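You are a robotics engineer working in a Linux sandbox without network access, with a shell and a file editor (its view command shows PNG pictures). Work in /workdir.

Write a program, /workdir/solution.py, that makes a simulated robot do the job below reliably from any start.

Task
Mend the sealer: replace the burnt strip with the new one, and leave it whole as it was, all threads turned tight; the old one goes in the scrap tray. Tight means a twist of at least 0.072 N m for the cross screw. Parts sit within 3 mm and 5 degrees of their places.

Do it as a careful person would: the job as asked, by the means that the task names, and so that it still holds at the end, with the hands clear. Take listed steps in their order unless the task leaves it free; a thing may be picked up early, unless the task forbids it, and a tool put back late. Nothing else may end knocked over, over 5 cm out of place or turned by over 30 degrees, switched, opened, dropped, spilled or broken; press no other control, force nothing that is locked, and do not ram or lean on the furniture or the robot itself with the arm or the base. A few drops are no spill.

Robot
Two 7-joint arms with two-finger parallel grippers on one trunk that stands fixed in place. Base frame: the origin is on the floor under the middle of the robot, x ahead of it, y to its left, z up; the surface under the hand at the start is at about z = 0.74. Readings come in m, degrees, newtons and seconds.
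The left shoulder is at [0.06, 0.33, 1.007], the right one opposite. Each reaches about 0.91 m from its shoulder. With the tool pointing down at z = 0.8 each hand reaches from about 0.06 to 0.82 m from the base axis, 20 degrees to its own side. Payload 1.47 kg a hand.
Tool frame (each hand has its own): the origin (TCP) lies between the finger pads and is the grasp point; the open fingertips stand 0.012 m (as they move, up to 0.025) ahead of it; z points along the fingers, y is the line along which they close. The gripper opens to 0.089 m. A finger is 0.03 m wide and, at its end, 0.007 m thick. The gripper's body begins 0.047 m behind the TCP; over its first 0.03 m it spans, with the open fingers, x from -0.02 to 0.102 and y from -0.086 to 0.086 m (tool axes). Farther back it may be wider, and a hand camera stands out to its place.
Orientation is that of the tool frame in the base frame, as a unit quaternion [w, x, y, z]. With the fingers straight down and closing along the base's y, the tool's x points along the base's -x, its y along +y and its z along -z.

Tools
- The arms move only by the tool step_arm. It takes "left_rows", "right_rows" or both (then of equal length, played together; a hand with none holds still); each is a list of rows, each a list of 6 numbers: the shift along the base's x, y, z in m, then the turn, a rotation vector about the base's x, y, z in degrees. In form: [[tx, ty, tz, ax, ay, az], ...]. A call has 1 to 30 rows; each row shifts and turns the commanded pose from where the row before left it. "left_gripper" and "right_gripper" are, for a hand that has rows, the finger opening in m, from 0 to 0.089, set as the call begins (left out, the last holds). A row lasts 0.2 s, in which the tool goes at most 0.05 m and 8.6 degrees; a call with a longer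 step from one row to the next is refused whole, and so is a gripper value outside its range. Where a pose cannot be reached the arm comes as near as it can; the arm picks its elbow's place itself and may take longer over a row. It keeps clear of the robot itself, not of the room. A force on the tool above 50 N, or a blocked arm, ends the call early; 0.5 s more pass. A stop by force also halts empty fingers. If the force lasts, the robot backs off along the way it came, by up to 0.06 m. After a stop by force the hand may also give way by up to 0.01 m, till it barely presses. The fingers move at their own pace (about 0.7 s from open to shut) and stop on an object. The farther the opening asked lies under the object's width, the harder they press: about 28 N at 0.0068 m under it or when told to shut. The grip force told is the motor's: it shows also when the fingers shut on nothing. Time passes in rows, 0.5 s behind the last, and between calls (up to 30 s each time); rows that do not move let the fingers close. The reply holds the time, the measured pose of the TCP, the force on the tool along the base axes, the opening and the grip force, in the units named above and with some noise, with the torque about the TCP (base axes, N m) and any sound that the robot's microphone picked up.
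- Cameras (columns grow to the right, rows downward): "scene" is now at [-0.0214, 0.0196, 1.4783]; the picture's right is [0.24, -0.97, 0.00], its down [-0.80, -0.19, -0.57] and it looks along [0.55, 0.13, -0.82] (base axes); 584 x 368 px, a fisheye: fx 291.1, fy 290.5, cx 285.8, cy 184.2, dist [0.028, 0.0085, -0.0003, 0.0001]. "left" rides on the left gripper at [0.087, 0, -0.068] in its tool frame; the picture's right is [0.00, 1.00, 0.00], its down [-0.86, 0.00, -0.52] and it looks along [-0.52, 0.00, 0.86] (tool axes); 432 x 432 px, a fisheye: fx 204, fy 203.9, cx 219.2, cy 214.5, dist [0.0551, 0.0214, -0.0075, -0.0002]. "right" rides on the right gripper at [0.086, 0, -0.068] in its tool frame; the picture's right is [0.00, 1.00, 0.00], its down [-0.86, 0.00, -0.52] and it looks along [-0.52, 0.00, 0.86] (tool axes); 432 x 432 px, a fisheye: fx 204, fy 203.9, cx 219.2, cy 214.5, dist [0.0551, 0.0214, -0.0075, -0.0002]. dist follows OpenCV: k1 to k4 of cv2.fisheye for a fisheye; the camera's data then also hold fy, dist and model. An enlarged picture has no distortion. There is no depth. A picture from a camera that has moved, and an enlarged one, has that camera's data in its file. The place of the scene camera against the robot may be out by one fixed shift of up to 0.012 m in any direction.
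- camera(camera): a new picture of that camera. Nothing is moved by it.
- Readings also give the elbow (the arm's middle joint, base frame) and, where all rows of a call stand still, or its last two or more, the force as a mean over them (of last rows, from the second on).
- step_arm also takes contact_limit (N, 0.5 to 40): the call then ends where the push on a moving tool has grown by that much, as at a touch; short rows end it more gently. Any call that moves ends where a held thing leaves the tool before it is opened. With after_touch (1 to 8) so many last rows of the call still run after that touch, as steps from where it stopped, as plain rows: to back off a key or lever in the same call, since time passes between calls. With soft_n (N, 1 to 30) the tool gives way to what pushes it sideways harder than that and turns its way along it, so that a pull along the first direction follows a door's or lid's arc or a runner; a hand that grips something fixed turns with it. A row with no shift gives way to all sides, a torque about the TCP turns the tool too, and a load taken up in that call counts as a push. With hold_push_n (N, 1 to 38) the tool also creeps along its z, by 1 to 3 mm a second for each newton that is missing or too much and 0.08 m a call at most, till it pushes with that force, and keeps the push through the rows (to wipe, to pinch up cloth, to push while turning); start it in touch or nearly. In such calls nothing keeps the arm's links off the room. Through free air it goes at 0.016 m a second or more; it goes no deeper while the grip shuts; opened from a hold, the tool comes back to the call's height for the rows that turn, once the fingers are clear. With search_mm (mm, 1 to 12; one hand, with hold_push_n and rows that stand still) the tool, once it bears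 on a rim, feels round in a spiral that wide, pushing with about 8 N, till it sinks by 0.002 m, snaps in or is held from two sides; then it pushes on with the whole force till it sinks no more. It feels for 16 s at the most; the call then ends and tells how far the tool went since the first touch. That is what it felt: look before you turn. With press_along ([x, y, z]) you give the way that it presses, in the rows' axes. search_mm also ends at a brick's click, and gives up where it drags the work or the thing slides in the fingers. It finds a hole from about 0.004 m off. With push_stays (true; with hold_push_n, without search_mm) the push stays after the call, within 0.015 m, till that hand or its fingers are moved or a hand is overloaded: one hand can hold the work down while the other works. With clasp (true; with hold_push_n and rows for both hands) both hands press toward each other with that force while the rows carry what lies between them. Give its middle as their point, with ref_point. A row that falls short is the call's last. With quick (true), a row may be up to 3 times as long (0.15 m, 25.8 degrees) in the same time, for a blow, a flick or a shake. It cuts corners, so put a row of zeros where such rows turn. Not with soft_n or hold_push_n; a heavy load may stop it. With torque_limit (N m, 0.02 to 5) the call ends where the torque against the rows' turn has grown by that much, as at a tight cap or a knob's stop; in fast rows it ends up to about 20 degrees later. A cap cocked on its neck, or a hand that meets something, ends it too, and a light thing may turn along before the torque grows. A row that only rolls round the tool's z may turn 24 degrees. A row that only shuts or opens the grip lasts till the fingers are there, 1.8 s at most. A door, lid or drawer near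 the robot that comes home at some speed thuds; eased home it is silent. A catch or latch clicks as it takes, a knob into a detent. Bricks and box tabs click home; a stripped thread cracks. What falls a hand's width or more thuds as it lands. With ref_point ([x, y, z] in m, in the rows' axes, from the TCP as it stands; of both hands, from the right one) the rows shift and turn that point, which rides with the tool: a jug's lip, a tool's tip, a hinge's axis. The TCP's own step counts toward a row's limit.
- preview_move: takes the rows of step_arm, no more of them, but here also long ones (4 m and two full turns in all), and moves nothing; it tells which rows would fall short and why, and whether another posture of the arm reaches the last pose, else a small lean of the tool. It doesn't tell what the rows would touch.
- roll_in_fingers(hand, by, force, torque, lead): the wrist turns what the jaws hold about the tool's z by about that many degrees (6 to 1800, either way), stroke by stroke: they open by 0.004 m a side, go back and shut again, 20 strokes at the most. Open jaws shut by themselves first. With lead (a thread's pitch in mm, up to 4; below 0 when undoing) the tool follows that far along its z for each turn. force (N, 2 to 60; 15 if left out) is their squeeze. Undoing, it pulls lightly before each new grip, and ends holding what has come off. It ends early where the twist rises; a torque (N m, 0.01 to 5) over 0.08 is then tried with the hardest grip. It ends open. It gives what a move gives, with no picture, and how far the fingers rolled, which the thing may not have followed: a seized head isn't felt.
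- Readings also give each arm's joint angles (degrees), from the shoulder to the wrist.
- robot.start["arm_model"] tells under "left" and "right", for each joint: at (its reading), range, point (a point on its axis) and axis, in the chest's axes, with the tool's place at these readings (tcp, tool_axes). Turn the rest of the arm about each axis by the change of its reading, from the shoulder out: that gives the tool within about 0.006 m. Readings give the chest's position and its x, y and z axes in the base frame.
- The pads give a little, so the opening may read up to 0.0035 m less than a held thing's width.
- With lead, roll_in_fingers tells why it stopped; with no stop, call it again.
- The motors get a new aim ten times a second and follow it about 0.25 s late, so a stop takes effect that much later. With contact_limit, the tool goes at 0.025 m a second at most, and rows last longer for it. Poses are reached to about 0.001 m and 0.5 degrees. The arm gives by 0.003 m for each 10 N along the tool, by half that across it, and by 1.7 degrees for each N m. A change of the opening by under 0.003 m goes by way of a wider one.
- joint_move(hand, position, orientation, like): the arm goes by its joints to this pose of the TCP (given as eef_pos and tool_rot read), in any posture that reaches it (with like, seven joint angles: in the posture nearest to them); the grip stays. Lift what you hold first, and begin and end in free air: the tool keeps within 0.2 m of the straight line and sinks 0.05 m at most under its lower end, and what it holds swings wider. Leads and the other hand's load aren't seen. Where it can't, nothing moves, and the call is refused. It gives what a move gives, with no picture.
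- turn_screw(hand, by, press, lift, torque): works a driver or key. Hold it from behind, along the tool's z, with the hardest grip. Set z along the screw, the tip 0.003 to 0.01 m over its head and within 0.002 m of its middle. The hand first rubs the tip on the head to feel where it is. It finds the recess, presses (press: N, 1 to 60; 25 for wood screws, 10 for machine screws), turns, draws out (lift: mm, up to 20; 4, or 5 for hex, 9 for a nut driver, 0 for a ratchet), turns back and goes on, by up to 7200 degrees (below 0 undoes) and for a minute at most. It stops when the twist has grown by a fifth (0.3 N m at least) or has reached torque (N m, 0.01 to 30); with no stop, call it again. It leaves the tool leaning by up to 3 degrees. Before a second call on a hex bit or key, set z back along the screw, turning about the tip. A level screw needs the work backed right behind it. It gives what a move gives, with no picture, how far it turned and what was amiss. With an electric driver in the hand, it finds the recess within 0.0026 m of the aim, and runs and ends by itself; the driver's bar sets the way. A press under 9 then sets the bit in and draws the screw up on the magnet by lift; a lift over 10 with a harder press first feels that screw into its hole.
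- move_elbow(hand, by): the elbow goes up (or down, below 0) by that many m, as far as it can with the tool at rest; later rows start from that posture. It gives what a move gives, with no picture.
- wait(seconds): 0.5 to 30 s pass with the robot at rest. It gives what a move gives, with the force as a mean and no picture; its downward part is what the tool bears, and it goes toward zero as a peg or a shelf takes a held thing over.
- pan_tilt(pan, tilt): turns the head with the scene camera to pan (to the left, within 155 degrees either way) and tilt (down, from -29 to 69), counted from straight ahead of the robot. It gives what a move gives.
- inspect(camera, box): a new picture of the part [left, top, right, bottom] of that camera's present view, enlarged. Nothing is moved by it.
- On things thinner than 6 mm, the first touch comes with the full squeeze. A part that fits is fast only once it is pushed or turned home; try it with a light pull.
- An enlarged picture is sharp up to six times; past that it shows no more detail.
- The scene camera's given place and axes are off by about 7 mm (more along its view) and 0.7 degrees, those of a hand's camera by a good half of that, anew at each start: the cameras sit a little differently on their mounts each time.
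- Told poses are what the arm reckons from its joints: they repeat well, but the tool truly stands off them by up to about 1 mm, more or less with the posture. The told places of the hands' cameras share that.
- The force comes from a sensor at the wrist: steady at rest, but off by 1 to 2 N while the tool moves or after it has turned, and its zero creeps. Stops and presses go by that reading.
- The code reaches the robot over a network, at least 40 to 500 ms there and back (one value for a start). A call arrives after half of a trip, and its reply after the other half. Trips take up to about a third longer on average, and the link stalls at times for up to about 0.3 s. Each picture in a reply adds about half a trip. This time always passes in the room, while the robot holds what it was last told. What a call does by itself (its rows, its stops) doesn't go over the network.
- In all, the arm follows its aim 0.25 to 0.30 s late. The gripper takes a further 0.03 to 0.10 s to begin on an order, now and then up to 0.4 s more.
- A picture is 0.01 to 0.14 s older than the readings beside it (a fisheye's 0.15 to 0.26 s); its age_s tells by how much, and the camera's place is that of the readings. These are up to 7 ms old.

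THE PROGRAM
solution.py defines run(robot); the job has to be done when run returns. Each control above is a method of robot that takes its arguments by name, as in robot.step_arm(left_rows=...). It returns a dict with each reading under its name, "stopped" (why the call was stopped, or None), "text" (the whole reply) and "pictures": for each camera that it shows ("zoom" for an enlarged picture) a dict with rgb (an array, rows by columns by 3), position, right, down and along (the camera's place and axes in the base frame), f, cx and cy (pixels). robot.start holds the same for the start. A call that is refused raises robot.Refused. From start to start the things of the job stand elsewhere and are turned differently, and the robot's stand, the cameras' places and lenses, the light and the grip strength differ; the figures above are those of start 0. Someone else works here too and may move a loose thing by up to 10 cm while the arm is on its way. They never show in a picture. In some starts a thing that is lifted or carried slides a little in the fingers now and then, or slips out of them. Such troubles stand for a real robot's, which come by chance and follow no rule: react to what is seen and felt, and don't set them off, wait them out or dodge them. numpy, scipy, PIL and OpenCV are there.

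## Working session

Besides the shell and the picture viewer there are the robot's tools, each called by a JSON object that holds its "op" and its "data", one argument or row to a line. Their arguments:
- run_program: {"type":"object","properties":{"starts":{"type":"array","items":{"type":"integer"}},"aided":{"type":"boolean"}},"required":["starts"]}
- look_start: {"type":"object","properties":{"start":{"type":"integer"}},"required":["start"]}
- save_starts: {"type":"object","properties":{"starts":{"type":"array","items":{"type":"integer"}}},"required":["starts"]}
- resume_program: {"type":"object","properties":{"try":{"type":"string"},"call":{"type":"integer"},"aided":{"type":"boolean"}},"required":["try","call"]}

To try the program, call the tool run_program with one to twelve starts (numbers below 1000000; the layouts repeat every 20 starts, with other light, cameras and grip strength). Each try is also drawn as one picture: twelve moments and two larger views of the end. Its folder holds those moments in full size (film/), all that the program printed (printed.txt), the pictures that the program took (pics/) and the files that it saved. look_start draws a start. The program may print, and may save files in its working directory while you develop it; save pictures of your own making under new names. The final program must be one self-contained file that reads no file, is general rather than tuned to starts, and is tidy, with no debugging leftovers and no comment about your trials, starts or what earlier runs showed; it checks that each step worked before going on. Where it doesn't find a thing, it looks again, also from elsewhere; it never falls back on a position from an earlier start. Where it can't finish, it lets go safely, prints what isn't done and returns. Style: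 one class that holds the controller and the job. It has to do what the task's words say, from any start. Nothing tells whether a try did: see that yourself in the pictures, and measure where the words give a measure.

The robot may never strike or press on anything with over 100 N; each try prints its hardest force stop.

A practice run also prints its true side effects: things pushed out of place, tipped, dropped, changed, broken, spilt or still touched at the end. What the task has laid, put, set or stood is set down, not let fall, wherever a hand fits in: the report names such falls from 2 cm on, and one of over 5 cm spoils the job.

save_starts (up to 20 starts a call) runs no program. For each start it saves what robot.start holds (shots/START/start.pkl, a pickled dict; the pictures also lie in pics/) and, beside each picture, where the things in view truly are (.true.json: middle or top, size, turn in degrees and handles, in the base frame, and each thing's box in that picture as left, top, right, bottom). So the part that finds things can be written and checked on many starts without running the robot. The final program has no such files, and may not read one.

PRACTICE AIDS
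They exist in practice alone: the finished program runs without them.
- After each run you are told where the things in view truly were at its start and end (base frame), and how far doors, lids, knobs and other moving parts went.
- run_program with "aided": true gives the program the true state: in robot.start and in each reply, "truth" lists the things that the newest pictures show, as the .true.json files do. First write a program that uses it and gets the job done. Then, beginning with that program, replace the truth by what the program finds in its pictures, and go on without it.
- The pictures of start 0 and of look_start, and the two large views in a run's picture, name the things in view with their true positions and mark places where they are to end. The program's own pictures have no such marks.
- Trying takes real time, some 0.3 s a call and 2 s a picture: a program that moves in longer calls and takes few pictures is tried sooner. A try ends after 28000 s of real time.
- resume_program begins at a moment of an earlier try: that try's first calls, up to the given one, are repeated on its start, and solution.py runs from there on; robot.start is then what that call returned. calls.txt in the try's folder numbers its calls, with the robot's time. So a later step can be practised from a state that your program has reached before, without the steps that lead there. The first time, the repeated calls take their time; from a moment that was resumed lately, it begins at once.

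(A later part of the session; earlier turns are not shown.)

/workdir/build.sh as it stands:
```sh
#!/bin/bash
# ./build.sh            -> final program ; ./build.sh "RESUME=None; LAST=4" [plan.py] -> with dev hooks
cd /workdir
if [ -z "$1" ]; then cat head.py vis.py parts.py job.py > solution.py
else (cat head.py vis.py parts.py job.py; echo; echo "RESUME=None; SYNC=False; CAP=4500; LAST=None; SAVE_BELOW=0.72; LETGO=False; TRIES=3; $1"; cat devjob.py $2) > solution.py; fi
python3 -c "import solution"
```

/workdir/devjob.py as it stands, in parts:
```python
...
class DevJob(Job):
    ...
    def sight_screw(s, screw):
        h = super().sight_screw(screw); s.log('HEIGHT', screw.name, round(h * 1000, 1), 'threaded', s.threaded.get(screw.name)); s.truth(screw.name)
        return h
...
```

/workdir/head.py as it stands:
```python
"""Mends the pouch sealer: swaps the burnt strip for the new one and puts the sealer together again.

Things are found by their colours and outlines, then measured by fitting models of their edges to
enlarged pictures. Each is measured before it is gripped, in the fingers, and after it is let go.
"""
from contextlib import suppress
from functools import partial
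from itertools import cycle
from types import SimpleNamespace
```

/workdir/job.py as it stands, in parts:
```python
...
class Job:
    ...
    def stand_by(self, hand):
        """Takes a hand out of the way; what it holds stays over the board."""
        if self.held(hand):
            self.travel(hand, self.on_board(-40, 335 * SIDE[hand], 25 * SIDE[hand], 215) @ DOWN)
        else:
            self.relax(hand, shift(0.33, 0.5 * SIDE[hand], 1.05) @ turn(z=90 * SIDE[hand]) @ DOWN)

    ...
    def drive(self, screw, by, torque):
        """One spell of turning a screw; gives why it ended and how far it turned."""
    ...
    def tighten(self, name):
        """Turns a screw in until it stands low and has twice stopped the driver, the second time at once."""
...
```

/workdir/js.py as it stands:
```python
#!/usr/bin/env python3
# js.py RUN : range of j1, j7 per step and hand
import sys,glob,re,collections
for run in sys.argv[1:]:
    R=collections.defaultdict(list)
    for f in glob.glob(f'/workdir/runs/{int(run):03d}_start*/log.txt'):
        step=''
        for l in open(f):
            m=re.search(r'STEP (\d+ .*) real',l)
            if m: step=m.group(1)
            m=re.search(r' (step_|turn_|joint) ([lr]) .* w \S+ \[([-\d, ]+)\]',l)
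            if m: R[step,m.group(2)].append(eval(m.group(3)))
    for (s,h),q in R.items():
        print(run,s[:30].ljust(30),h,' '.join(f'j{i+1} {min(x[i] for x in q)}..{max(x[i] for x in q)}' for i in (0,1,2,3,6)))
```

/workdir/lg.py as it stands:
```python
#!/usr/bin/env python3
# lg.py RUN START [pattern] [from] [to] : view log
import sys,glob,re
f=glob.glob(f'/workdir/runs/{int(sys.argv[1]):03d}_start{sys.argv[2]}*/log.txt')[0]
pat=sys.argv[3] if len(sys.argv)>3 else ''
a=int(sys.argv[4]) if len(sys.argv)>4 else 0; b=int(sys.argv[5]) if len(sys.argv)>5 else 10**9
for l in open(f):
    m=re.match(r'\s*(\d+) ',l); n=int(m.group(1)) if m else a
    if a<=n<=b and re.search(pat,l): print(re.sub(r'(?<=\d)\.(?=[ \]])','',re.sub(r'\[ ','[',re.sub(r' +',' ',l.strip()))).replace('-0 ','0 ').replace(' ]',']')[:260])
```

```bash
cd /workdir && cat > plan_a.py <<'EOF'

def PLAN(s, L):
    if not SHORT: return L
    def once():
        screw = s.things['right screw']; s.sight_screw(screw); s.drive(screw, -100, 0.4); s.sight_screw(screw); s.stand_by('left')
    return L[:4] + [('once', once), ('tighten', lambda: s.tighten('right screw'))] + L[-4:]
EOF
./build.sh "SHORT=True; CAP=1500" plan_a.py
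```

```text
(no output)
```

{"op": "run_program", "data": {
  "starts": [100,101,102,103,107,113,115,104],
  "aided": true
}}

```text
start 100: the program ran to its end; ended at 796 s after 470 calls; force stops 0; side effects: none; picture: runs/033_start100/film.png
truly, at the start (base frame, m): new strip middle [0.272, 0.3, 0.764], turned -90.0 degrees; strip cover middle [0.402, 0.03, 0.82], turned -90.0 degrees; sealer arm middle [0.402, 0.027, 0.851], turned -90.0 degrees; hinge pin middle [0.395, 0.182, 0.846], turned -90.0 degrees; sealer scrap top [0.48, -0.305, 0.756], turned -90.0 degrees; leaflet middle [0.635, 0.2, 0.885], turned -90.0 degrees; sealer body middle [0.401, 0.03, 0.805], turned -90.0 degrees; sealer board middle [0.467, 0.0, 0.754], turned -90.0 degrees; cross screwdriver middle [0.262, -0.27, 0.767], turned 90.0 degrees
truly, at the end (base frame, m): new strip middle [0.272, 0.3, 0.764], turned -90.0 degrees; strip cover middle [0.402, 0.03, 0.82], turned -90.0 degrees; sealer arm middle [0.401, 0.028, 0.851], turned -91.0 degrees; hinge pin middle [0.396, 0.182, 0.846], turned -91.0 degrees; cross screw middle [0.402, 0.148, 0.813], turned -90.0 degrees; sealer scrap top [0.48, -0.305, 0.756], turned -90.0 degrees; cross screwdriver middle [0.251, -0.27, 0.765], turned 92.0 degrees; scrap tray middle [0.48, -0.305, 0.762], turned -90.0 degrees
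Trying to set the arm in its fork: the arm stopped 4.5 mm short of its place.
The sealer is mended.

start 101: the program ran to its end; ended at 691 s after 455 calls; force stops 0; side effects: none; picture: runs/033_start101/film.png
truly, at the start (base frame, m): new strip middle [0.272, 0.35, 0.764], turned -90.0 degrees; strip cover middle [0.402, 0.08, 0.82], turned -90.0 degrees; sealer arm middle [0.402, 0.077, 0.851], turned -90.0 degrees; hinge pin middle [0.395, 0.232, 0.846], turned -90.0 degrees; sealer scrap top [0.48, -0.255, 0.756], turned -90.0 degrees; leaflet middle [0.635, 0.25, 0.885], turned -90.0 degrees; sealer body middle [0.4, 0.08, 0.805], turned -90.0 degrees; sealer board middle [0.467, 0.05, 0.754], turned -90.0 degrees; cross screwdriver middle [0.262, -0.22, 0.767], turned 90.0 degrees; scrap tray middle [0.48, -0.255, 0.762], turned -90.0 degrees
truly, at the end (base frame, m): new strip middle [0.272, 0.35, 0.764], turned -90.0 degrees; strip cover middle [0.402, 0.08, 0.82], turned -90.0 degrees; sealer arm middle [0.403, 0.077, 0.851], turned -90.0 degrees; hinge pin middle [0.396, 0.232, 0.846], turned -90.0 degrees; cross screw middle [0.402, 0.198, 0.813], turned -90.0 degrees; sealer scrap top [0.48, -0.255, 0.756], turned -90.0 degrees; cross screwdriver middle [0.268, -0.219, 0.767], turned 87.0 degrees; scrap tray middle [0.48, -0.255, 0.762], turned -90.0 degrees; leaflet middle [0.635, 0.25, 0.885], turned -90.0 degrees
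The sealer is mended.

start 102: the program ran to its end; ended at 872 s after 499 calls; force stops 0; side effects: none; picture: runs/033_start102/film.png
truly, at the start (base frame, m): new strip middle [0.322, 0.3, 0.764], turned -90.0 degrees; strip cover middle [0.452, 0.03, 0.82], turned -90.0 degrees; sealer arm middle [0.452, 0.027, 0.851], turned -90.0 degrees; hinge pin middle [0.445, 0.182, 0.846], turned -90.0 degrees; sealer scrap top [0.53, -0.305, 0.756], turned -90.0 degrees; sealer body middle [0.451, 0.03, 0.805], turned -90.0 degrees; leaflet middle [0.685, 0.2, 0.885], turned -90.0 degrees; cross screwdriver middle [0.312, -0.27, 0.767], turned 90.0 degrees; sealer board middle [0.517, 0.0, 0.754], turned -90.0 degrees; scrap tray middle [0.53, -0.305, 0.762], turned -90.0 degrees
truly, at the end (base frame, m): new strip middle [0.322, 0.3, 0.764], turned -90.0 degrees; strip cover middle [0.452, 0.03, 0.82], turned -90.0 degrees; sealer arm middle [0.453, 0.028, 0.851], turned -90.0 degrees; hinge pin middle [0.446, 0.182, 0.846], turned -91.0 degrees; cross screw middle [0.452, 0.148, 0.813], turned -90.0 degrees; sealer scrap top [0.53, -0.305, 0.756], turned -90.0 degrees; cross screwdriver middle [0.313, -0.271, 0.768], turned 93.0 degrees; scrap tray middle [0.53, -0.305, 0.762], turned -90.0 degrees
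The sealer is mended.

start 103: the program ran to its end; ended at 751 s after 457 calls; force stops 0; side effects: none; picture: runs/033_start103/film.png
truly, at the start (base frame, m): new strip middle [0.272, 0.25, 0.764], turned -90.0 degrees; strip cover middle [0.402, -0.02, 0.82], turned -90.0 degrees; sealer arm middle [0.402, -0.023, 0.851], turned -90.0 degrees; hinge pin middle [0.395, 0.132, 0.846], turned -90.0 degrees; sealer scrap top [0.48, -0.355, 0.756], turned -90.0 degrees; leaflet middle [0.635, 0.15, 0.885], turned -90.0 degrees; sealer body middle [0.4, -0.02, 0.805], turned -90.0 degrees; sealer board middle [0.467, -0.05, 0.754], turned -90.0 degrees; cross screwdriver middle [0.262, -0.32, 0.767], turned 90.0 degrees
truly, at the end (base frame, m): new strip middle [0.272, 0.25, 0.764], turned -90.0 degrees; strip cover middle [0.402, -0.02, 0.82], turned -90.0 degrees; sealer arm middle [0.402, -0.023, 0.851], turned -90.0 degrees; hinge pin middle [0.396, 0.131, 0.846], turned -89.0 degrees; cross screw middle [0.402, 0.098, 0.813], turned -90.0 degrees; sealer scrap top [0.48, -0.355, 0.756], turned -90.0 degrees; cross screwdriver middle [0.263, -0.318, 0.768], turned 93.0 degrees; scrap tray middle [0.48, -0.355, 0.762], turned -90.0 degrees
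Trying to put the driver back: the right arm fell short of its aim.
Trying to put the driver back: the left arm fell short of its aim.
The sealer is mended.

start 107: the program ran to its end; ended at 748 s after 456 calls; force stops 0; side effects: none; picture: runs/033_start107/film.png
truly, at the start (base frame, m): new strip middle [0.272, 0.4, 0.764], turned -90.0 degrees; strip cover middle [0.402, 0.13, 0.82], turned -90.0 degrees; sealer arm middle [0.402, 0.127, 0.851], turned -90.0 degrees; hinge pin middle [0.395, 0.282, 0.846], turned -90.0 degrees; sealer scrap top [0.48, -0.205, 0.756], turned -90.0 degrees; sealer body middle [0.401, 0.13, 0.805], turned -90.0 degrees; sealer board middle [0.467, 0.1, 0.754], turned -90.0 degrees; scrap tray middle [0.48, -0.205, 0.762], turned -90.0 degrees; leaflet middle [0.635, 0.3, 0.885], turned -90.0 degrees; cross screwdriver middle [0.262, -0.17, 0.767], turned 90.0 degrees
truly, at the end (base frame, m): new strip middle [0.272, 0.4, 0.764], turned -90.0 degrees; strip cover middle [0.402, 0.13, 0.82], turned -90.0 degrees; sealer arm middle [0.403, 0.128, 0.851], turned -90.0 degrees; hinge pin middle [0.396, 0.282, 0.846], turned -89.0 degrees; cross screw middle [0.402, 0.248, 0.813], turned -90.0 degrees; sealer scrap top [0.48, -0.205, 0.756], turned -90.0 degrees; leaflet middle [0.635, 0.3, 0.885], turned -90.0 degrees; cross screwdriver middle [0.254, -0.17, 0.765], turned 91.0 degrees; scrap tray middle [0.48, -0.205, 0.762], turned -90.0 degrees
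The sealer is mended.

start 113: the program ran to its end; ended at 661 s after 429 calls; force stops 0; side effects: sealer arm is still touched; picture: runs/033_start113/film.png
truly, at the start (base frame, m): new strip middle [0.322, 0.35, 0.764], turned -90.0 degrees; strip cover middle [0.452, 0.08, 0.82], turned -90.0 degrees; sealer arm middle [0.452, 0.077, 0.851], turned -90.0 degrees; hinge pin middle [0.445, 0.232, 0.846], turned -90.0 degrees; sealer scrap top [0.53, -0.255, 0.756], turned -90.0 degrees; sealer body middle [0.451, 0.08, 0.805], turned -90.0 degrees; cross screwdriver middle [0.312, -0.22, 0.767], turned 90.0 degrees; leaflet middle [0.685, 0.25, 0.885], turned -90.0 degrees; scrap tray middle [0.53, -0.255, 0.762], turned -90.0 degrees; sealer board middle [0.517, 0.05, 0.754], turned -90.0 degrees
truly, at the end (base frame, m): new strip middle [0.322, 0.35, 0.764], turned -90.0 degrees; strip cover middle [0.452, 0.08, 0.82], turned -90.0 degrees; sealer arm middle [0.453, 0.071, 0.878], turned -90.0 degrees; hinge pin middle [0.445, 0.359, 0.761], turned -90.0 degrees; sealer scrap top [0.53, -0.255, 0.756], turned -90.0 degrees; sealer body middle [0.451, 0.08, 0.805], turned -90.0 degrees; sealer board middle [0.517, 0.05, 0.754], turned -90.0 degrees; leaflet middle [0.685, 0.25, 0.885], turned -90.0 degrees; cross screwdriver middle [0.305, -0.219, 0.765], turned 91.0 degrees; scrap tray middle [0.53, -0.255, 0.762], turned -90.0 degrees
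Trying to set the arm in its fork: the body cannot be made out.
Trying to set the arm in its fork: the body cannot be made out.
Trying to set the arm in its fork: the body cannot be made out.
Gave up: the body cannot be made out. Not done: set the arm in its fork; push the hinge pin in; clear the hands.

start 115: the program ran to its end; ended at 718 s after 460 calls; force stops 0; side effects: none; picture: runs/033_start115/film.png
truly, at the start (base frame, m): new strip middle [0.372, 0.25, 0.764], turned -90.0 degrees; strip cover middle [0.502, -0.02, 0.82], turned -90.0 degrees; sealer arm middle [0.502, -0.023, 0.851], turned -90.0 degrees; hinge pin middle [0.495, 0.132, 0.846], turned -90.0 degrees; sealer scrap top [0.58, -0.355, 0.756], turned -90.0 degrees; sealer body middle [0.5, -0.02, 0.805], turned -90.0 degrees; cross screwdriver middle [0.362, -0.32, 0.767], turned 90.0 degrees; leaflet middle [0.735, 0.15, 0.885], turned -90.0 degrees; scrap tray middle [0.58, -0.355, 0.762], turned -90.0 degrees; sealer board middle [0.567, -0.05, 0.754], turned -90.0 degrees
truly, at the end (base frame, m): new strip middle [0.372, 0.25, 0.764], turned -90.0 degrees; strip cover middle [0.502, -0.02, 0.82], turned -90.0 degrees; sealer arm middle [0.502, -0.022, 0.851], turned -90.0 degrees; hinge pin middle [0.496, 0.132, 0.846], turned -90.0 degrees; cross screw middle [0.502, 0.098, 0.813], turned -90.0 degrees; sealer scrap top [0.58, -0.355, 0.756], turned -90.0 degrees; cross screwdriver middle [0.364, -0.32, 0.768], turned 93.0 degrees; scrap tray middle [0.58, -0.355, 0.762], turned -90.0 degrees
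Trying to put the driver back: the right arm fell short of its aim.
Trying to put the driver back: the left arm fell short of its aim.
The sealer is mended.

start 104: the program ran to its end; ended at 1000 s after 507 calls; force stops 0; side effects: none; picture: runs/033_start104/film.png
truly, at the start (base frame, m): new strip middle [0.272, 0.3, 0.764], turned -90.0 degrees; strip cover middle [0.402, 0.03, 0.82], turned -90.0 degrees; sealer arm middle [0.402, 0.027, 0.851], turned -90.0 degrees; hinge pin middle [0.395, 0.182, 0.846], turned -90.0 degrees; sealer scrap top [0.48, -0.305, 0.756], turned -90.0 degrees; sealer body middle [0.401, 0.03, 0.805], turned -90.0 degrees; leaflet middle [0.635, 0.2, 0.885], turned -90.0 degrees; sealer board middle [0.467, 0.0, 0.754], turned -90.0 degrees; cross screwdriver middle [0.262, -0.27, 0.767], turned 90.0 degrees; scrap tray middle [0.48, -0.305, 0.762], turned -90.0 degrees
truly, at the end (base frame, m): new strip middle [0.272, 0.3, 0.764], turned -90.0 degrees; strip cover middle [0.402, 0.03, 0.82], turned -90.0 degrees; sealer arm middle [0.403, 0.028, 0.851], turned -90.0 degrees; hinge pin middle [0.396, 0.182, 0.846], turned -89.0 degrees; cross screw middle [0.402, 0.148, 0.813], turned -90.0 degrees; sealer scrap top [0.48, -0.305, 0.756], turned -90.0 degrees; cross screwdriver middle [0.263, -0.27, 0.767], turned 88.0 degrees; scrap tray middle [0.48, -0.305, 0.762], turned -90.0 degrees
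Trying to put the driver back: the driver slipped out of the fingers.
The sealer is mended.
```

```bash
cd /workdir && for s in 100 101 102 103 107 113 115 104; do echo "== $s"; ./lg.py 33 $s 'STEP|TROUBLE|END' | cut -c1-120 | tr '\n' ';'; echo; done; ./js.py 33 | head -60
```

```text
== 100
0 0 STEP 0 find the sealer real 0;47 62 STEP 1 pull the hinge pin real 94;77 114 STEP 2 lift off the arm real 146;118 166 STEP 3 find the tools real 204;191 279 STEP 4 once real 390;263 456 STEP 5 tighten real 600;317 559 STEP 6 put the driver back real 722;358 635 STEP 7 set the arm in its fork real 812;400 698 TROUBLE the arm stopped 4.5 mm short of its place;429 734 STEP 8 push the hinge pin in real 919;469 792 STEP 9 clear the hands real 963;470 796 END real 965;
== 101
0 0 STEP 0 find the sealer real 0;46 52 STEP 1 pull the hinge pin real 88;76 97 STEP 2 lift off the arm real 137;117 141 STEP 3 find the tools real 188;190 238 STEP 4 once real 354;262 394 STEP 5 tighten real 571;316 516 STEP 6 put the driver back real 720;356 577 STEP 7 set the arm in its fork real 794;416 637 STEP 8 push the hinge pin in real 856;454 688 STEP 9 clear the hands real 903;455 691 END real 905;
== 102
0 0 STEP 0 find the sealer real 0;46 52 STEP 1 pull the hinge pin real 87;76 98 STEP 2 lift off the arm real 136;117 145 STEP 3 find the tools real 189;192 250 STEP 4 once real 384;266 403 STEP 5 tighten real 570;358 682 STEP 6 put the driver back real 940;400 752 STEP 7 set the arm in its fork real 1002;460 818 STEP 8 push the hinge pin in real 1072;498 869 STEP 9 clear the hands real 1117;499 872 END real 1119;
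== 103
0 0 STEP 0 find the sealer real 0;47 58 STEP 1 pull the hinge pin real 99;77 108 STEP 2 lift off the arm real 149;118 157 STEP 3 find the tools real 205;194 270 STEP 4 once real 416;268 429 STEP 5 tighten real 617;322 547 STEP 6 put the driver back real 777;323 555 TROUBLE the right arm fell short of its aim;326 559 TROUBLE the left arm fell short of its aim;366 623 STEP 7 set the arm in its fork real 849;416 686 STEP 8 push the hinge pin in real 911;455 745 STEP 9 clear the hands real 959;457 751 END real 962;
== 107
0 0 STEP 0 find the sealer real 0;48 58 STEP 1 pull the hinge pin real 96;78 107 STEP 2 lift off the arm real 143;120 156 STEP 3 find the tools real 200;194 272 STEP 4 once real 394;266 430 STEP 5 tighten real 585;320 554 STEP 6 put the driver back real 750;361 625 STEP 7 set the arm in its fork real 815;416 689 STEP 8 push the hinge pin in real 880;455 744 STEP 9 clear the hands real 924;456 748 END real 926;
== 113
0 0 STEP 0 find the sealer real 0;47 55 STEP 1 pull the hinge pin real 91;77 102 STEP 2 lift off the arm real 141;119 149 STEP 3 find the tools real 197;194 261 STEP 4 once real 380;268 415 STEP 5 tighten real 585;322 522 STEP 6 put the driver back real 720;363 590 STEP 7 set the arm in its fork real 808;399 632 TROUBLE the body cannot be made out;414 646 TROUBLE the body cannot be made out;429 660 TROUBLE the body cannot be made out;429 660 END real 879;
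== 115
0 0 STEP 0 find the sealer real 0;48 54 STEP 1 pull the hinge pin real 90;78 100 STEP 2 lift off the arm real 135;119 145 STEP 3 find the tools real 188;192 247 STEP 4 once real 383;266 411 STEP 5 tighten real 592;320 535 STEP 6 put the driver back real 755;321 542 TROUBLE the right arm fell short of its aim;324 545 TROUBLE the left arm fell short of its aim;364 604 STEP 7 set the arm in its fork real 820;419 663 STEP 8 push the hinge pin in real 882;458 713 STEP 9 clear the hands real 922;460 718 END real 924;
== 104
0 0 STEP 0 find the sealer real 0;47 66 STEP 1 pull the hinge pin real 99;77 124 STEP 2 lift off the arm real 154;118 182 STEP 3 find the tools real 217;193 314 STEP 4 once real 417;265 487 STEP 5 tighten real 618;338 720 STEP 6 put the driver back real 910;360 782 TROUBLE the driver slipped out of the fingers;418 856 STEP 7 set the arm in its fork real 1023;466 929 STEP 8 push the hinge pin in real 1090;505 993 STEP 9 clear the hands real 1142;507 1000 END real 1145;
33 0 find the sealer              r j1 -9..28 j2 -47..-33 j3 -41..-18 j4 130..132 j7 -112..-92
33 0 find the sealer              l j1 11..49 j2 -30..3 j3 -28..7 j4 118..147 j7 16..32
33 1 pull the hinge pin           l j1 32..86 j2 -55..3 j3 -83..-21 j4 140..159 j7 -171..-135
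33 2 lift off the arm             l j1 47..162 j2 -28..27 j3 -117..-9 j4 100..143 j7 -60..-29
33 3 find the tools               l j1 25..60 j2 -72..-45 j3 -47..-40 j4 126..131 j7 -94..-69
33 3 find the tools               r j1 15..48 j2 -52..-1 j3 -44..23 j4 122..141 j7 -100..45
33 4 once                         r j1 -15..51 j2 -58..0 j3 -54..25 j4 120..181 j7 -103..101
33 4 once                         l j1 31..73 j2 -47..42 j3 -44..0 j4 64..138 j7 -152..133
33 5 tighten                      l j1 18..75 j2 -2..38 j3 -28..26 j4 64..124 j7 -145..115
33 6 put the driver back          r j1 -17..66 j2 -71..21 j3 -58..28 j4 107..177 j7 -73..102
33 6 put the driver back          l j1 -6..42 j2 -47..33 j3 -41..18 j4 81..132 j7 -111..52
33 7 set the arm in its fork      l j1 16..53 j2 -20..27 j3 -9..33 j4 100..158 j7 -58..-24
33 8 push the hinge pin in        l j1 12..78 j2 -31..1 j3 -55..16 j4 136..160 j7 -155..-141
33 9 clear the hands              l j1 28..28 j2 -47..-47 j3 -41..-41 j4 130..130 j7 -92..-92
33 7 set the arm in its fork      r j1 28..28 j2 -47..-47 j3 -41..-41 j4 130..130 j7 -92..-92
```

```bash
cd /workdir && ./lg.py 33 113 'fit|TROUBLE|STEP|RELEASED|truth' 330 430
```

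```text
331 538 fit64 driver H 0.97 moved [0.06 0 0.19 -0.04 0 0.01] at [80.09 8.46 140.05 -87.24 -25.11 25.47]
331 538 truth cross screwdriver [77 8 90] yaw -177.0 tilt 86 z [-13 193]
348 576 fit65 driver H 0.96 moved [0.25 0.08 0.41 -0.12 -0.08 0.19] at [-138.37 -351.47 -0.54 -3.94 -0.14 -0.29]
354 581 fit66 driver H 0.98 moved [0.13 0.03 0.23 -0.12 -0.03 0.04] at [-138.53 -350.44 -36.26 -3.55 -0.18 -0.26]
363 590 fit67 driver 0.91 moved [-6.29 0.32 0.02 0 0.13 -1.99] at [-145.29 -350.41 -46.8 -3.8 0.07 -2.25]
363 590 RELEASED driver [-6.29 0.32 0.02 0 0.13 -1.99]
363 590 truth cross screwdriver [-146 -299 -49] yaw 91.0 tilt 79 z [-75 -24]
363 590 STEP 7 set the arm in its fork real 808
371 601 fit68 arm 0.99 moved [0.48 0.25 0 0 0 0.01] at [-105.4 -0.36 -77 0 0 0.36]
376 605 fit69 arm 0.99 moved [-0.13 -0.07 0 0 0 0.01] at [-105.53 -0.43 -77 0 0 0.37]
381 614 fit70 arm 1.00 moved [0.12 -0.31 0 0 0 -0.14] at [-105.41 -0.75 -77 0 0 0.23]
391 622 fit71 arm H 1.00 moved [-0.06 1.2 0.18 0.09 0.07 0.08] at [-0.26 -4.98 62.87 0.11 -0.1 0.22]
391 622 fit72 body 0.27 moved [-0.68 2.72 0 0 0 0.02] at [451.13 81.54 814 0 0 0.16]
398 629 fit73 arm H 1.00 moved [-0.03 0.22 0.33 0.22 -0.02 0.05] at [0.5 -5.9 28.12 -0.1 -0.58 -0.19]
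398 629 fit74 body 0.46 moved [-0.59 2.57 0 0 0 -0.05] at [451.22 81.39 814 0 0 0.09]
399 632 TROUBLE the body cannot be made out
406 636 fit75 arm H 1.00 moved [-0.06 -0.04 -0.02 -0.04 0.07 -0.02] at [-0.38 -5.95 63.09 -0.08 -0.52 0.3]
406 636 fit76 body 0.12 moved [-0.63 -1.03 0 0 0 0.05] at [451.19 77.79 814 0 0 0.19]
413 643 fit77 arm H 1.00 moved [-0.01 0.14 0.36 0.18 -0.02 0.03] at [-0.63 -5.39 28.45 0.1 -0.52 0.33]
413 643 fit78 body 0.40 moved [-0.8 0.29 0 0 0 -0.07] at [451.01 79.12 814 0 0 0.06]
414 646 TROUBLE the body cannot be made out
421 650 fit79 arm H 1.00 moved [-0.07 -0.14 -0.21 -0.12 0.1 -0.04] at [-0.06 -6.52 62.48 -0.22 -0.19 0.03]
421 650 fit80 body 0.42 moved [-0.48 1.94 0 0 0 0.07] at [451.33 80.77 814 0 0 0.2]
428 657 fit81 arm H 1.00 moved [0 0.06 0.17 0.09 0.01 0.04] at [-0.32 -6.35 28.17 -0.13 -0.19 0.04]
428 657 fit82 body 0.43 moved [-0.85 0.32 0 0 0 -0.04] at [450.96 79.14 814 0 0 0.1]
429 660 TROUBLE the body cannot be made out
```

```bash
cd /workdir && for s in 100 101 102 103 107 115 104; do echo "== $s"; n=$(./lg.py 33 $s 'STEP 7' | cut -d' ' -f1); ./lg.py 33 $s 'fit.* body|fit.* pin|TROUBLE|STEP 8|RELEASED' $n 1000 | cut -c1-110; done; cat fm.py
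```

```text
== 100
358 635 RELEASED driver [-8.37 -0.38 -0.02 0 0.1 -1.58]
386 672 fit72 body 0.91 moved [0.25 2.7 0 0 0 -0.03] at [403.52 33.32 814 0 0 0.08]
393 679 fit74 body 0.55 moved [-0.03 0.08 0 0 0 -0.08] at [403.49 33.4 814 0 0 0]
400 698 TROUBLE the arm stopped 4.5 mm short of its place
407 703 fit77 body 0.67 moved [0.13 0.77 0 0 0 -0.17] at [403.62 34.17 814 0 0 -0.17]
414 710 fit79 body 0.75 moved [0.2 -0.23 0 0 0 0.12] at [403.82 33.94 814 0 0 -0.04]
429 734 RELEASED arm [-1.22 -3.49 0 0 0 -0.29]
429 734 STEP 8 push the hinge pin in real 919
435 745 fit82 pin 0.94 moved [-0.04 0.14 0 0 0 0.05] at [-18.98 278.12 -53 0 0 -90.47]
438 750 fit83 pin 0.98 moved [0.03 -0.22 0 0 0 0.05] at [-19.2 278.08 -53 0 0 -90.42]
442 756 fit84 pin 1.00 moved [0.14 -0.24 0 0 0 0.05] at [-19.44 277.95 -53 0 0 -90.37]
452 765 fit85 pin H 0.98 moved [-0.05 0.65 0.77 -0.78 0 0.29] at [-68.66 152.05 67.68 -0.5 0.4 -89.73]
452 765 fit86 body 0.84 moved [-0.4 -0.29 0 0 0 -0.07] at [402.87 30.33 814 0 0 0.04]
459 771 fit87 pin H 0.97 moved [-0.04 -0.38 0.45 0.18 0 -0.02] at [-68.92 152.15 32.41 0.02 -0.13 -90.19]
459 771 fit88 body 0.76 moved [0.01 -0.09 0 0 0 0] at [402.88 30.23 814 0 0 0.05]
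464 785 fit89 pin H 0.94 moved [0 -0.62 0.26 -0.56 0 -0.04] at [-21.05 152.13 32.87 -0.57 0.61 -90.24]
469 792 fit90 pin 0.79 moved [-0.54 -0.31 0 0 0 0.04] at [-20.81 152.54 32 0 0 -89.96]
469 792 RELEASED pin [-0.54 -0.31 0 0 0 0.04]
== 101
356 577 RELEASED driver [2.04 0.77 0.05 0 -0.04 0.65]
384 607 fit72 body 0.78 moved [-0.34 0.06 0 0 0 0] at [401.73 79.4 814 0 0 0.02]
391 612 fit74 body 0.59 moved [1.03 1.17 0 0 0 0.34] at [402.76 80.57 814 0 0 0.35]
397 616 fit76 body 0.50 moved [1.07 0.7 0 0 0 0.33] at [403.83 81.27 814 0 0 0.68]
403 620 fit78 body 0.70 moved [-0.84 -0.48 0 0 0 -0.2] at [403 80.78 814 0 0 0.49]
416 637 RELEASED arm [-0.96 -1.47 0 0 0 -0.09]
416 637 STEP 8 push the hinge pin in real 856
421 646 fit81 pin 0.87 moved [-0.07 -0.11 0 0 0 0] at [-19.24 273.52 -53 0 0 -89.85]
424 650 fit82 pin 0.95 moved [-0.08 0.1 0 0 0 0.01] at [-19.15 273.6 -53 0 0 -89.84]
428 656 fit83 pin 0.93 moved [0.14 -0.12 0 0 0 -0.1] at [-19.27 273.45 -53 0 0 -89.94]
438 664 fit84 pin H 0.98 moved [-0.08 0.02 0.88 -0.63 0 0.35] at [-68.87 151.63 67.56 -0.28 0.62 -89.64]
438 664 fit85 body 0.80 moved [0.39 0.7 0 0 0 -0.09] at [402.47 80.04 814 0 0 -0.07]
444 669 fit86 pin H 0.96 moved [-0.09 -0.37 0.4 0.05 0 -0.12] at [-69.03 151.57 32.05 0.16 0.19 -90.19]
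444 669 fit87 body 0.69 moved [0.46 0.15 0 0 0 0.03] at [402.93 80.19 814 0 0 -0.04]
449 682 fit88 pin H 0.89 moved [0.05 -0.78 0.28 -0.53 0 0.05] at [-21.82 151.32 32.96 -0.46 0.21 -89.98]
454 688 fit89 pin 0.73 moved [0.62 -0.86 0 0 0 0.02] at [-21.36 151.38 32 0 0 -89.98]
454 688 RELEASED pin [0.62 -0.86 0 0 0 0.02]
== 102
400 752 RELEASED driver [3.58 -0.35 -0.02 0 -0.08 1.26]
428 786 fit79 body 0.85 moved [3.01 1.02 0 0 0 0.2] at [455.44 30.55 814 0 0 0.28]
435 792 fit81 body 0.58 moved [-3.46 -0.81 0 0 0 -0.19] at [451.99 29.73 814 0 0 0.09]
441 796 fit83 body 0.71 moved [0.89 1.46 0 0 0 0.25] at [452.88 31.19 814 0 0 0.34]
447 800 fit85 body 0.75 moved [0.38 -0.97 0 0 0 0.18] at [453.27 30.22 814 0 0 0.52]
460 818 RELEASED arm [-0.91 -0.83 0 0 0 -0.15]
460 818 STEP 8 push the hinge pin in real 1072
465 826 fit88 pin 0.95 moved [0.28 -0.28 0 0 0 -0.13] at [-19.3 276.8 -53 0 0 -90.29]
468 831 fit89 pin 0.96 moved [0.17 0.07 0 0 0 0.02] at [-19.23 276.63 -53 0 0 -90.26]
472 836 fit90 pin 0.94 moved [-0.16 0.48 0 0 0 -0.06] at [-18.75 276.79 -53 0 0 -90.32]
482 844 fit91 pin H 0.96 moved [-0.08 -0.51 0.34 -0.68 0 0.19] at [-69.1 151.98 67.93 -0.42 0.69 -90.08]
482 844 fit92 body 0.80 moved [0.38 0.79 0 0 0 -0.12] at [452.81 30.31 814 0 0 -0.04]
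488 850 fit93 pin H 0.97 moved [0 -0.17 0.17 -0.03 0 -0.01] at [-68.5 151.97 31.98 -0.08 -0.38 -89.98]
488 850 fit94 body 0.72 moved [-0.05 0.02 0 0 0 0.03] at [452.76 30.33 814 0 0 0]
493 863 fit95 pin H 0.88 moved [-0.03 -0.6 0.2 -0.83 0 -0.08] at [-21.26 151.98 32.34 -0.59 1.05 -90.08]
498 869 fit96 pin 0.89 moved [-0.46 -0.07 0 0 0 -0.06] at [-20.57 152.46 32 0 0 -90.06]
498 869 RELEASED pin [-0.46 -0.07 0 0 0 -0.06]
== 103
366 623 RELEASED driver [4.67 1.33 0.09 0 -0.06 0.9]
395 659 fit72 body 0.85 moved [-0.56 1.52 0 0 0 -0.01] at [400.88 -19.5 814 0 0 -0.01]
402 667 fit74 body 0.58 moved [0.23 0.26 0 0 0 0.04] at [401.11 -19.23 814 0 0 0.02]
416 686 RELEASED arm [-0.63 -1.41 0 0 0 -0.05]
416 686 STEP 8 push the hinge pin in real 911
422 697 fit77 pin 0.88 moved [-0.14 -0.07 0 0 0 0.04] at [-18.77 272 -53 0 0 -90.19]
425 702 fit78 pin 0.96 moved [0.26 -0.11 0 0 0 0.01] at [-18.88 271.73 -53 0 0 -90.19]
429 708 fit79 pin 0.97 moved [-0.36 0.15 0 0 0 -0.1] at [-18.73 272.09 -53 0 0 -90.29]
439 717 fit80 pin H 0.96 moved [-0.02 -0.42 0.97 -0.67 0 -0.06] at [-68.75 152 67.89 -0.49 0.52 -90.3]
439 717 fit81 body 0.60 moved [1.29 1.06 0 0 0 -0.08] at [402.74 -19.96 814 0 0 -0.09]
445 725 fit82 pin H 0.98 moved [0.01 -0.34 0.36 -0.02 0 0] at [-68.62 152.02 32.43 0.07 -0.06 -89.94]
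445 725 fit83 body 0.60 moved [-0.09 0.13 0 0 0 0.07] at [402.65 -19.83 814 0 0 -0.02]
450 739 fit84 pin H 0.86 moved [-0.01 -0.74 0.24 -1.02 0 -0.06] at [-21.71 151.6 32.66 -0.58 0.82 -90.13]
455 745 fit85 pin 0.72 moved [0.45 -0.62 0 0 0 0.09] at [-21.12 151.55 32 0 0 -89.91]
455 745 RELEASED pin [0.45 -0.62 0 0 0 0.09]
== 107
361 625 RELEASED driver [-7.19 -0.32 -0.02 0 0.15 -2.29]
389 660 fit72 body 0.44 moved [1.36 1.13 0 0 0 -0.13] at [403.97 130.43 814 0 0 -0.11]
396 667 fit74 body 0.78 moved [-0.31 2.57 0 0 0 -0.23] at [402.3 131.87 814 0 0 -0.2]
402 672 fit76 body 0.75 moved [-0.22 -0.38 0 0 0 -0.11] at [402.08 131.49 814 0 0 -0.32]
416 689 RELEASED arm [1.03 -2.51 0 0 0 0.19]
416 689 STEP 8 push the hinge pin in real 880
421 701 fit79 pin 0.93 moved [-0.06 -0.24 0 0 0 0.05] at [-19.22 271.65 -53 0 0 -88.91]
424 705 fit80 pin 0.96 moved [0.48 -0.4 0 0 0 0.04] at [-19.61 271.16 -53 0 0 -88.88]
428 711 fit81 pin 0.97 moved [-0.37 0.12 0 0 0 -0.08] at [-19.5 271.53 -53 0 0 -88.96]
438 720 fit82 pin H 0.98 moved [-0.13 -0.23 0.64 -0.81 0 0.14] at [-68.37 152.41 67.49 -0.48 0.72 -89.59]
438 720 fit83 body 0.79 moved [-0.04 0.96 0 0 0 -0.07] at [402.57 130.26 814 0 0 -0.05]
445 725 fit84 pin H 0.99 moved [0.03 -0.26 0.27 0.04 0 -0.03] at [-68.74 151.95 31.61 -0.14 -0.34 -90.06]
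445 725 fit85 body 0.81 moved [-0.01 0.1 0 0 0 -0.03] at [402.56 130.36 814 0 0 -0.08]
450 739 fit86 pin H 0.94 moved [0.04 -0.46 0.12 -0.75 0 -0.06] at [-20.7 151.96 32.19 -0.91 0.53 -90.13]
455 744 fit87 pin 0.85 moved [0.15 0.14 0 0 0 0.24] at [-20.36 151.85 32 0 0 -89.76]
455 744 RELEASED pin [0.15 0.14 0 0 0 0.24]
== 115
364 604 RELEASED driver [4.07 0.56 0.04 0 -0.03 0.41]
392 636 fit72 body 0.92 moved [0.15 0.06 0 0 0 -0.03] at [502.16 -19.34 814 0 0 0.04]
399 642 fit74 body 0.69 moved [-0.57 1.41 0 0 0 -0.17] at [501.59 -17.93 814 0 0 -0.14]
405 646 fit76 body 0.70 moved [0.34 -0.59 0 0 0 -0.09] at [501.93 -18.52 814 0 0 -0.23]
419 663 RELEASED arm [-0.4 -0.71 0 0 0 0.08]
419 663 STEP 8 push the hinge pin in real 882
424 672 fit79 pin 0.92 moved [0.26 0.2 0 0 0 0.04] at [-18.73 276.5 -53 0 0 -90.1]
427 676 fit80 pin 0.93 moved [0.01 -0.45 0 0 0 -0.05] at [-19.18 276.49 -53 0 0 -90.15]
431 681 fit81 pin 1.00 moved [-0.01 0.36 0 0 0 -0.08] at [-18.82 276.5 -53 0 0 -90.22]
441 689 fit82 pin H 0.98 moved [-0.08 -0.75 -0.37 -4.05 0 0.01] at [-69.02 152.19 66.66 -3 3.17 -89.79]
441 689 fit83 body 0.86 moved [0.01 -0.34 0 0 0 -0.1] at [502.02 -19.74 814 0 0 -0.03]
448 695 fit84 pin H 0.98 moved [0 -0.16 0.03 -0.5 0 0.01] at [-68.96 152.27 31.98 -0.15 0.32 -89.95]
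448 695 fit85 body 0.75 moved [0.03 -0.31 0 0 0 -0.07] at [502.05 -20.05 814 0 0 -0.1]
453 707 fit86 pin H 0.89 moved [0 -0.43 0.08 -0.47 0 -0.06] at [-21.88 152.09 32.63 -0.24 0.57 -89.95]
458 713 fit87 pin 0.92 moved [-0.32 -0.75 0 0 0 0.19] at [-21.25 152.32 32 0 0 -89.81]
458 713 RELEASED pin [-0.32 -0.75 0 0 0 0.19]
== 104
418 856 RELEASED driver [-0.06 0.01 0 0 0 -0.05]
446 898 fit84 body 0.91 moved [0.4 -0.27 0 0 0 -0.01] at [403.37 30.26 814 0 0 0.03]
453 906 fit86 body 0.59 moved [-0.34 0.35 0 0 0 -0.14] at [403.02 30.61 814 0 0 -0.1]
466 929 RELEASED arm [0.85 0.25 0 0 0 0.17]
466 929 STEP 8 push the hinge pin in real 1090
471 940 fit89 pin 0.91 moved [0.75 -0.04 0 0 0 -1.62] at [-19.43 271.78 -53 0 0 -89.51]
474 946 fit90 pin 0.98 moved [-0.13 -0.28 0 0 0 -0.01] at [-19.72 271.91 -53 0 0 -89.52]
478 952 fit91 pin 0.92 moved [0.18 -0.11 0 0 0 -0.09] at [-19.82 271.73 -53 0 0 -89.61]
488 963 fit92 pin H 0.98 moved [0 0.2 0.73 -0.71 0 0.09] at [-68.05 152.06 67.81 -0.29 0.52 -90]
488 963 fit93 body 0.80 moved [-0.11 -0.37 0 0 0 0] at [402.85 30.16 814 0 0 0.04]
495 970 fit94 pin H 0.98 moved [0.01 -0.29 0.31 0.08 0 -0.06] at [-68.61 152.41 32.13 0.16 0.07 -90.07]
495 970 fit95 body 0.71 moved [0.14 0.01 0 0 0 -0.06] at [403 30.17 814 0 0 -0.02]
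500 986 fit96 pin H 0.90 moved [-0.07 -0.66 0.2 -1.05 0 -0.07] at [-20.9 152.17 32.15 -0.93 1.31 -90.1]
505 993 fit97 pin 0.83 moved [-0.51 -0.32 0 0 0 0.26] at [-20.82 152.51 32 0 0 -89.74]
505 993 RELEASED pin [-0.51 -0.32 0 0 0 0.26]
#!/usr/bin/env python3
# fm.py RUN START fit... : stack fit overlays -> /tmp/o.png
import sys,glob,cv2,numpy as np
d=glob.glob(f'/workdir/runs/{int(sys.argv[1]):03d}_start{sys.argv[2]}*/')[0]
a=[]
for i in sys.argv[3:]:
    im=cv2.imread(f'{d}fits/{i}.jpg'); cv2.putText(im,i,(3,16),0,.6,(0,0,255),2)
    a+=[im[:,k:k+400] for k in range(0,im.shape[1],400)]
c=min(4,len(a)); a+=[a[0]*0]*(-len(a)%c)
cv2.imwrite('/tmp/o.png',np.vstack([np.hstack(a[k:k+c]) for k in range(0,len(a),c)]))
```

```bash
cd /workdir && ./fm.py 33 113 72 74 76 78
```

```text
(no output)
```

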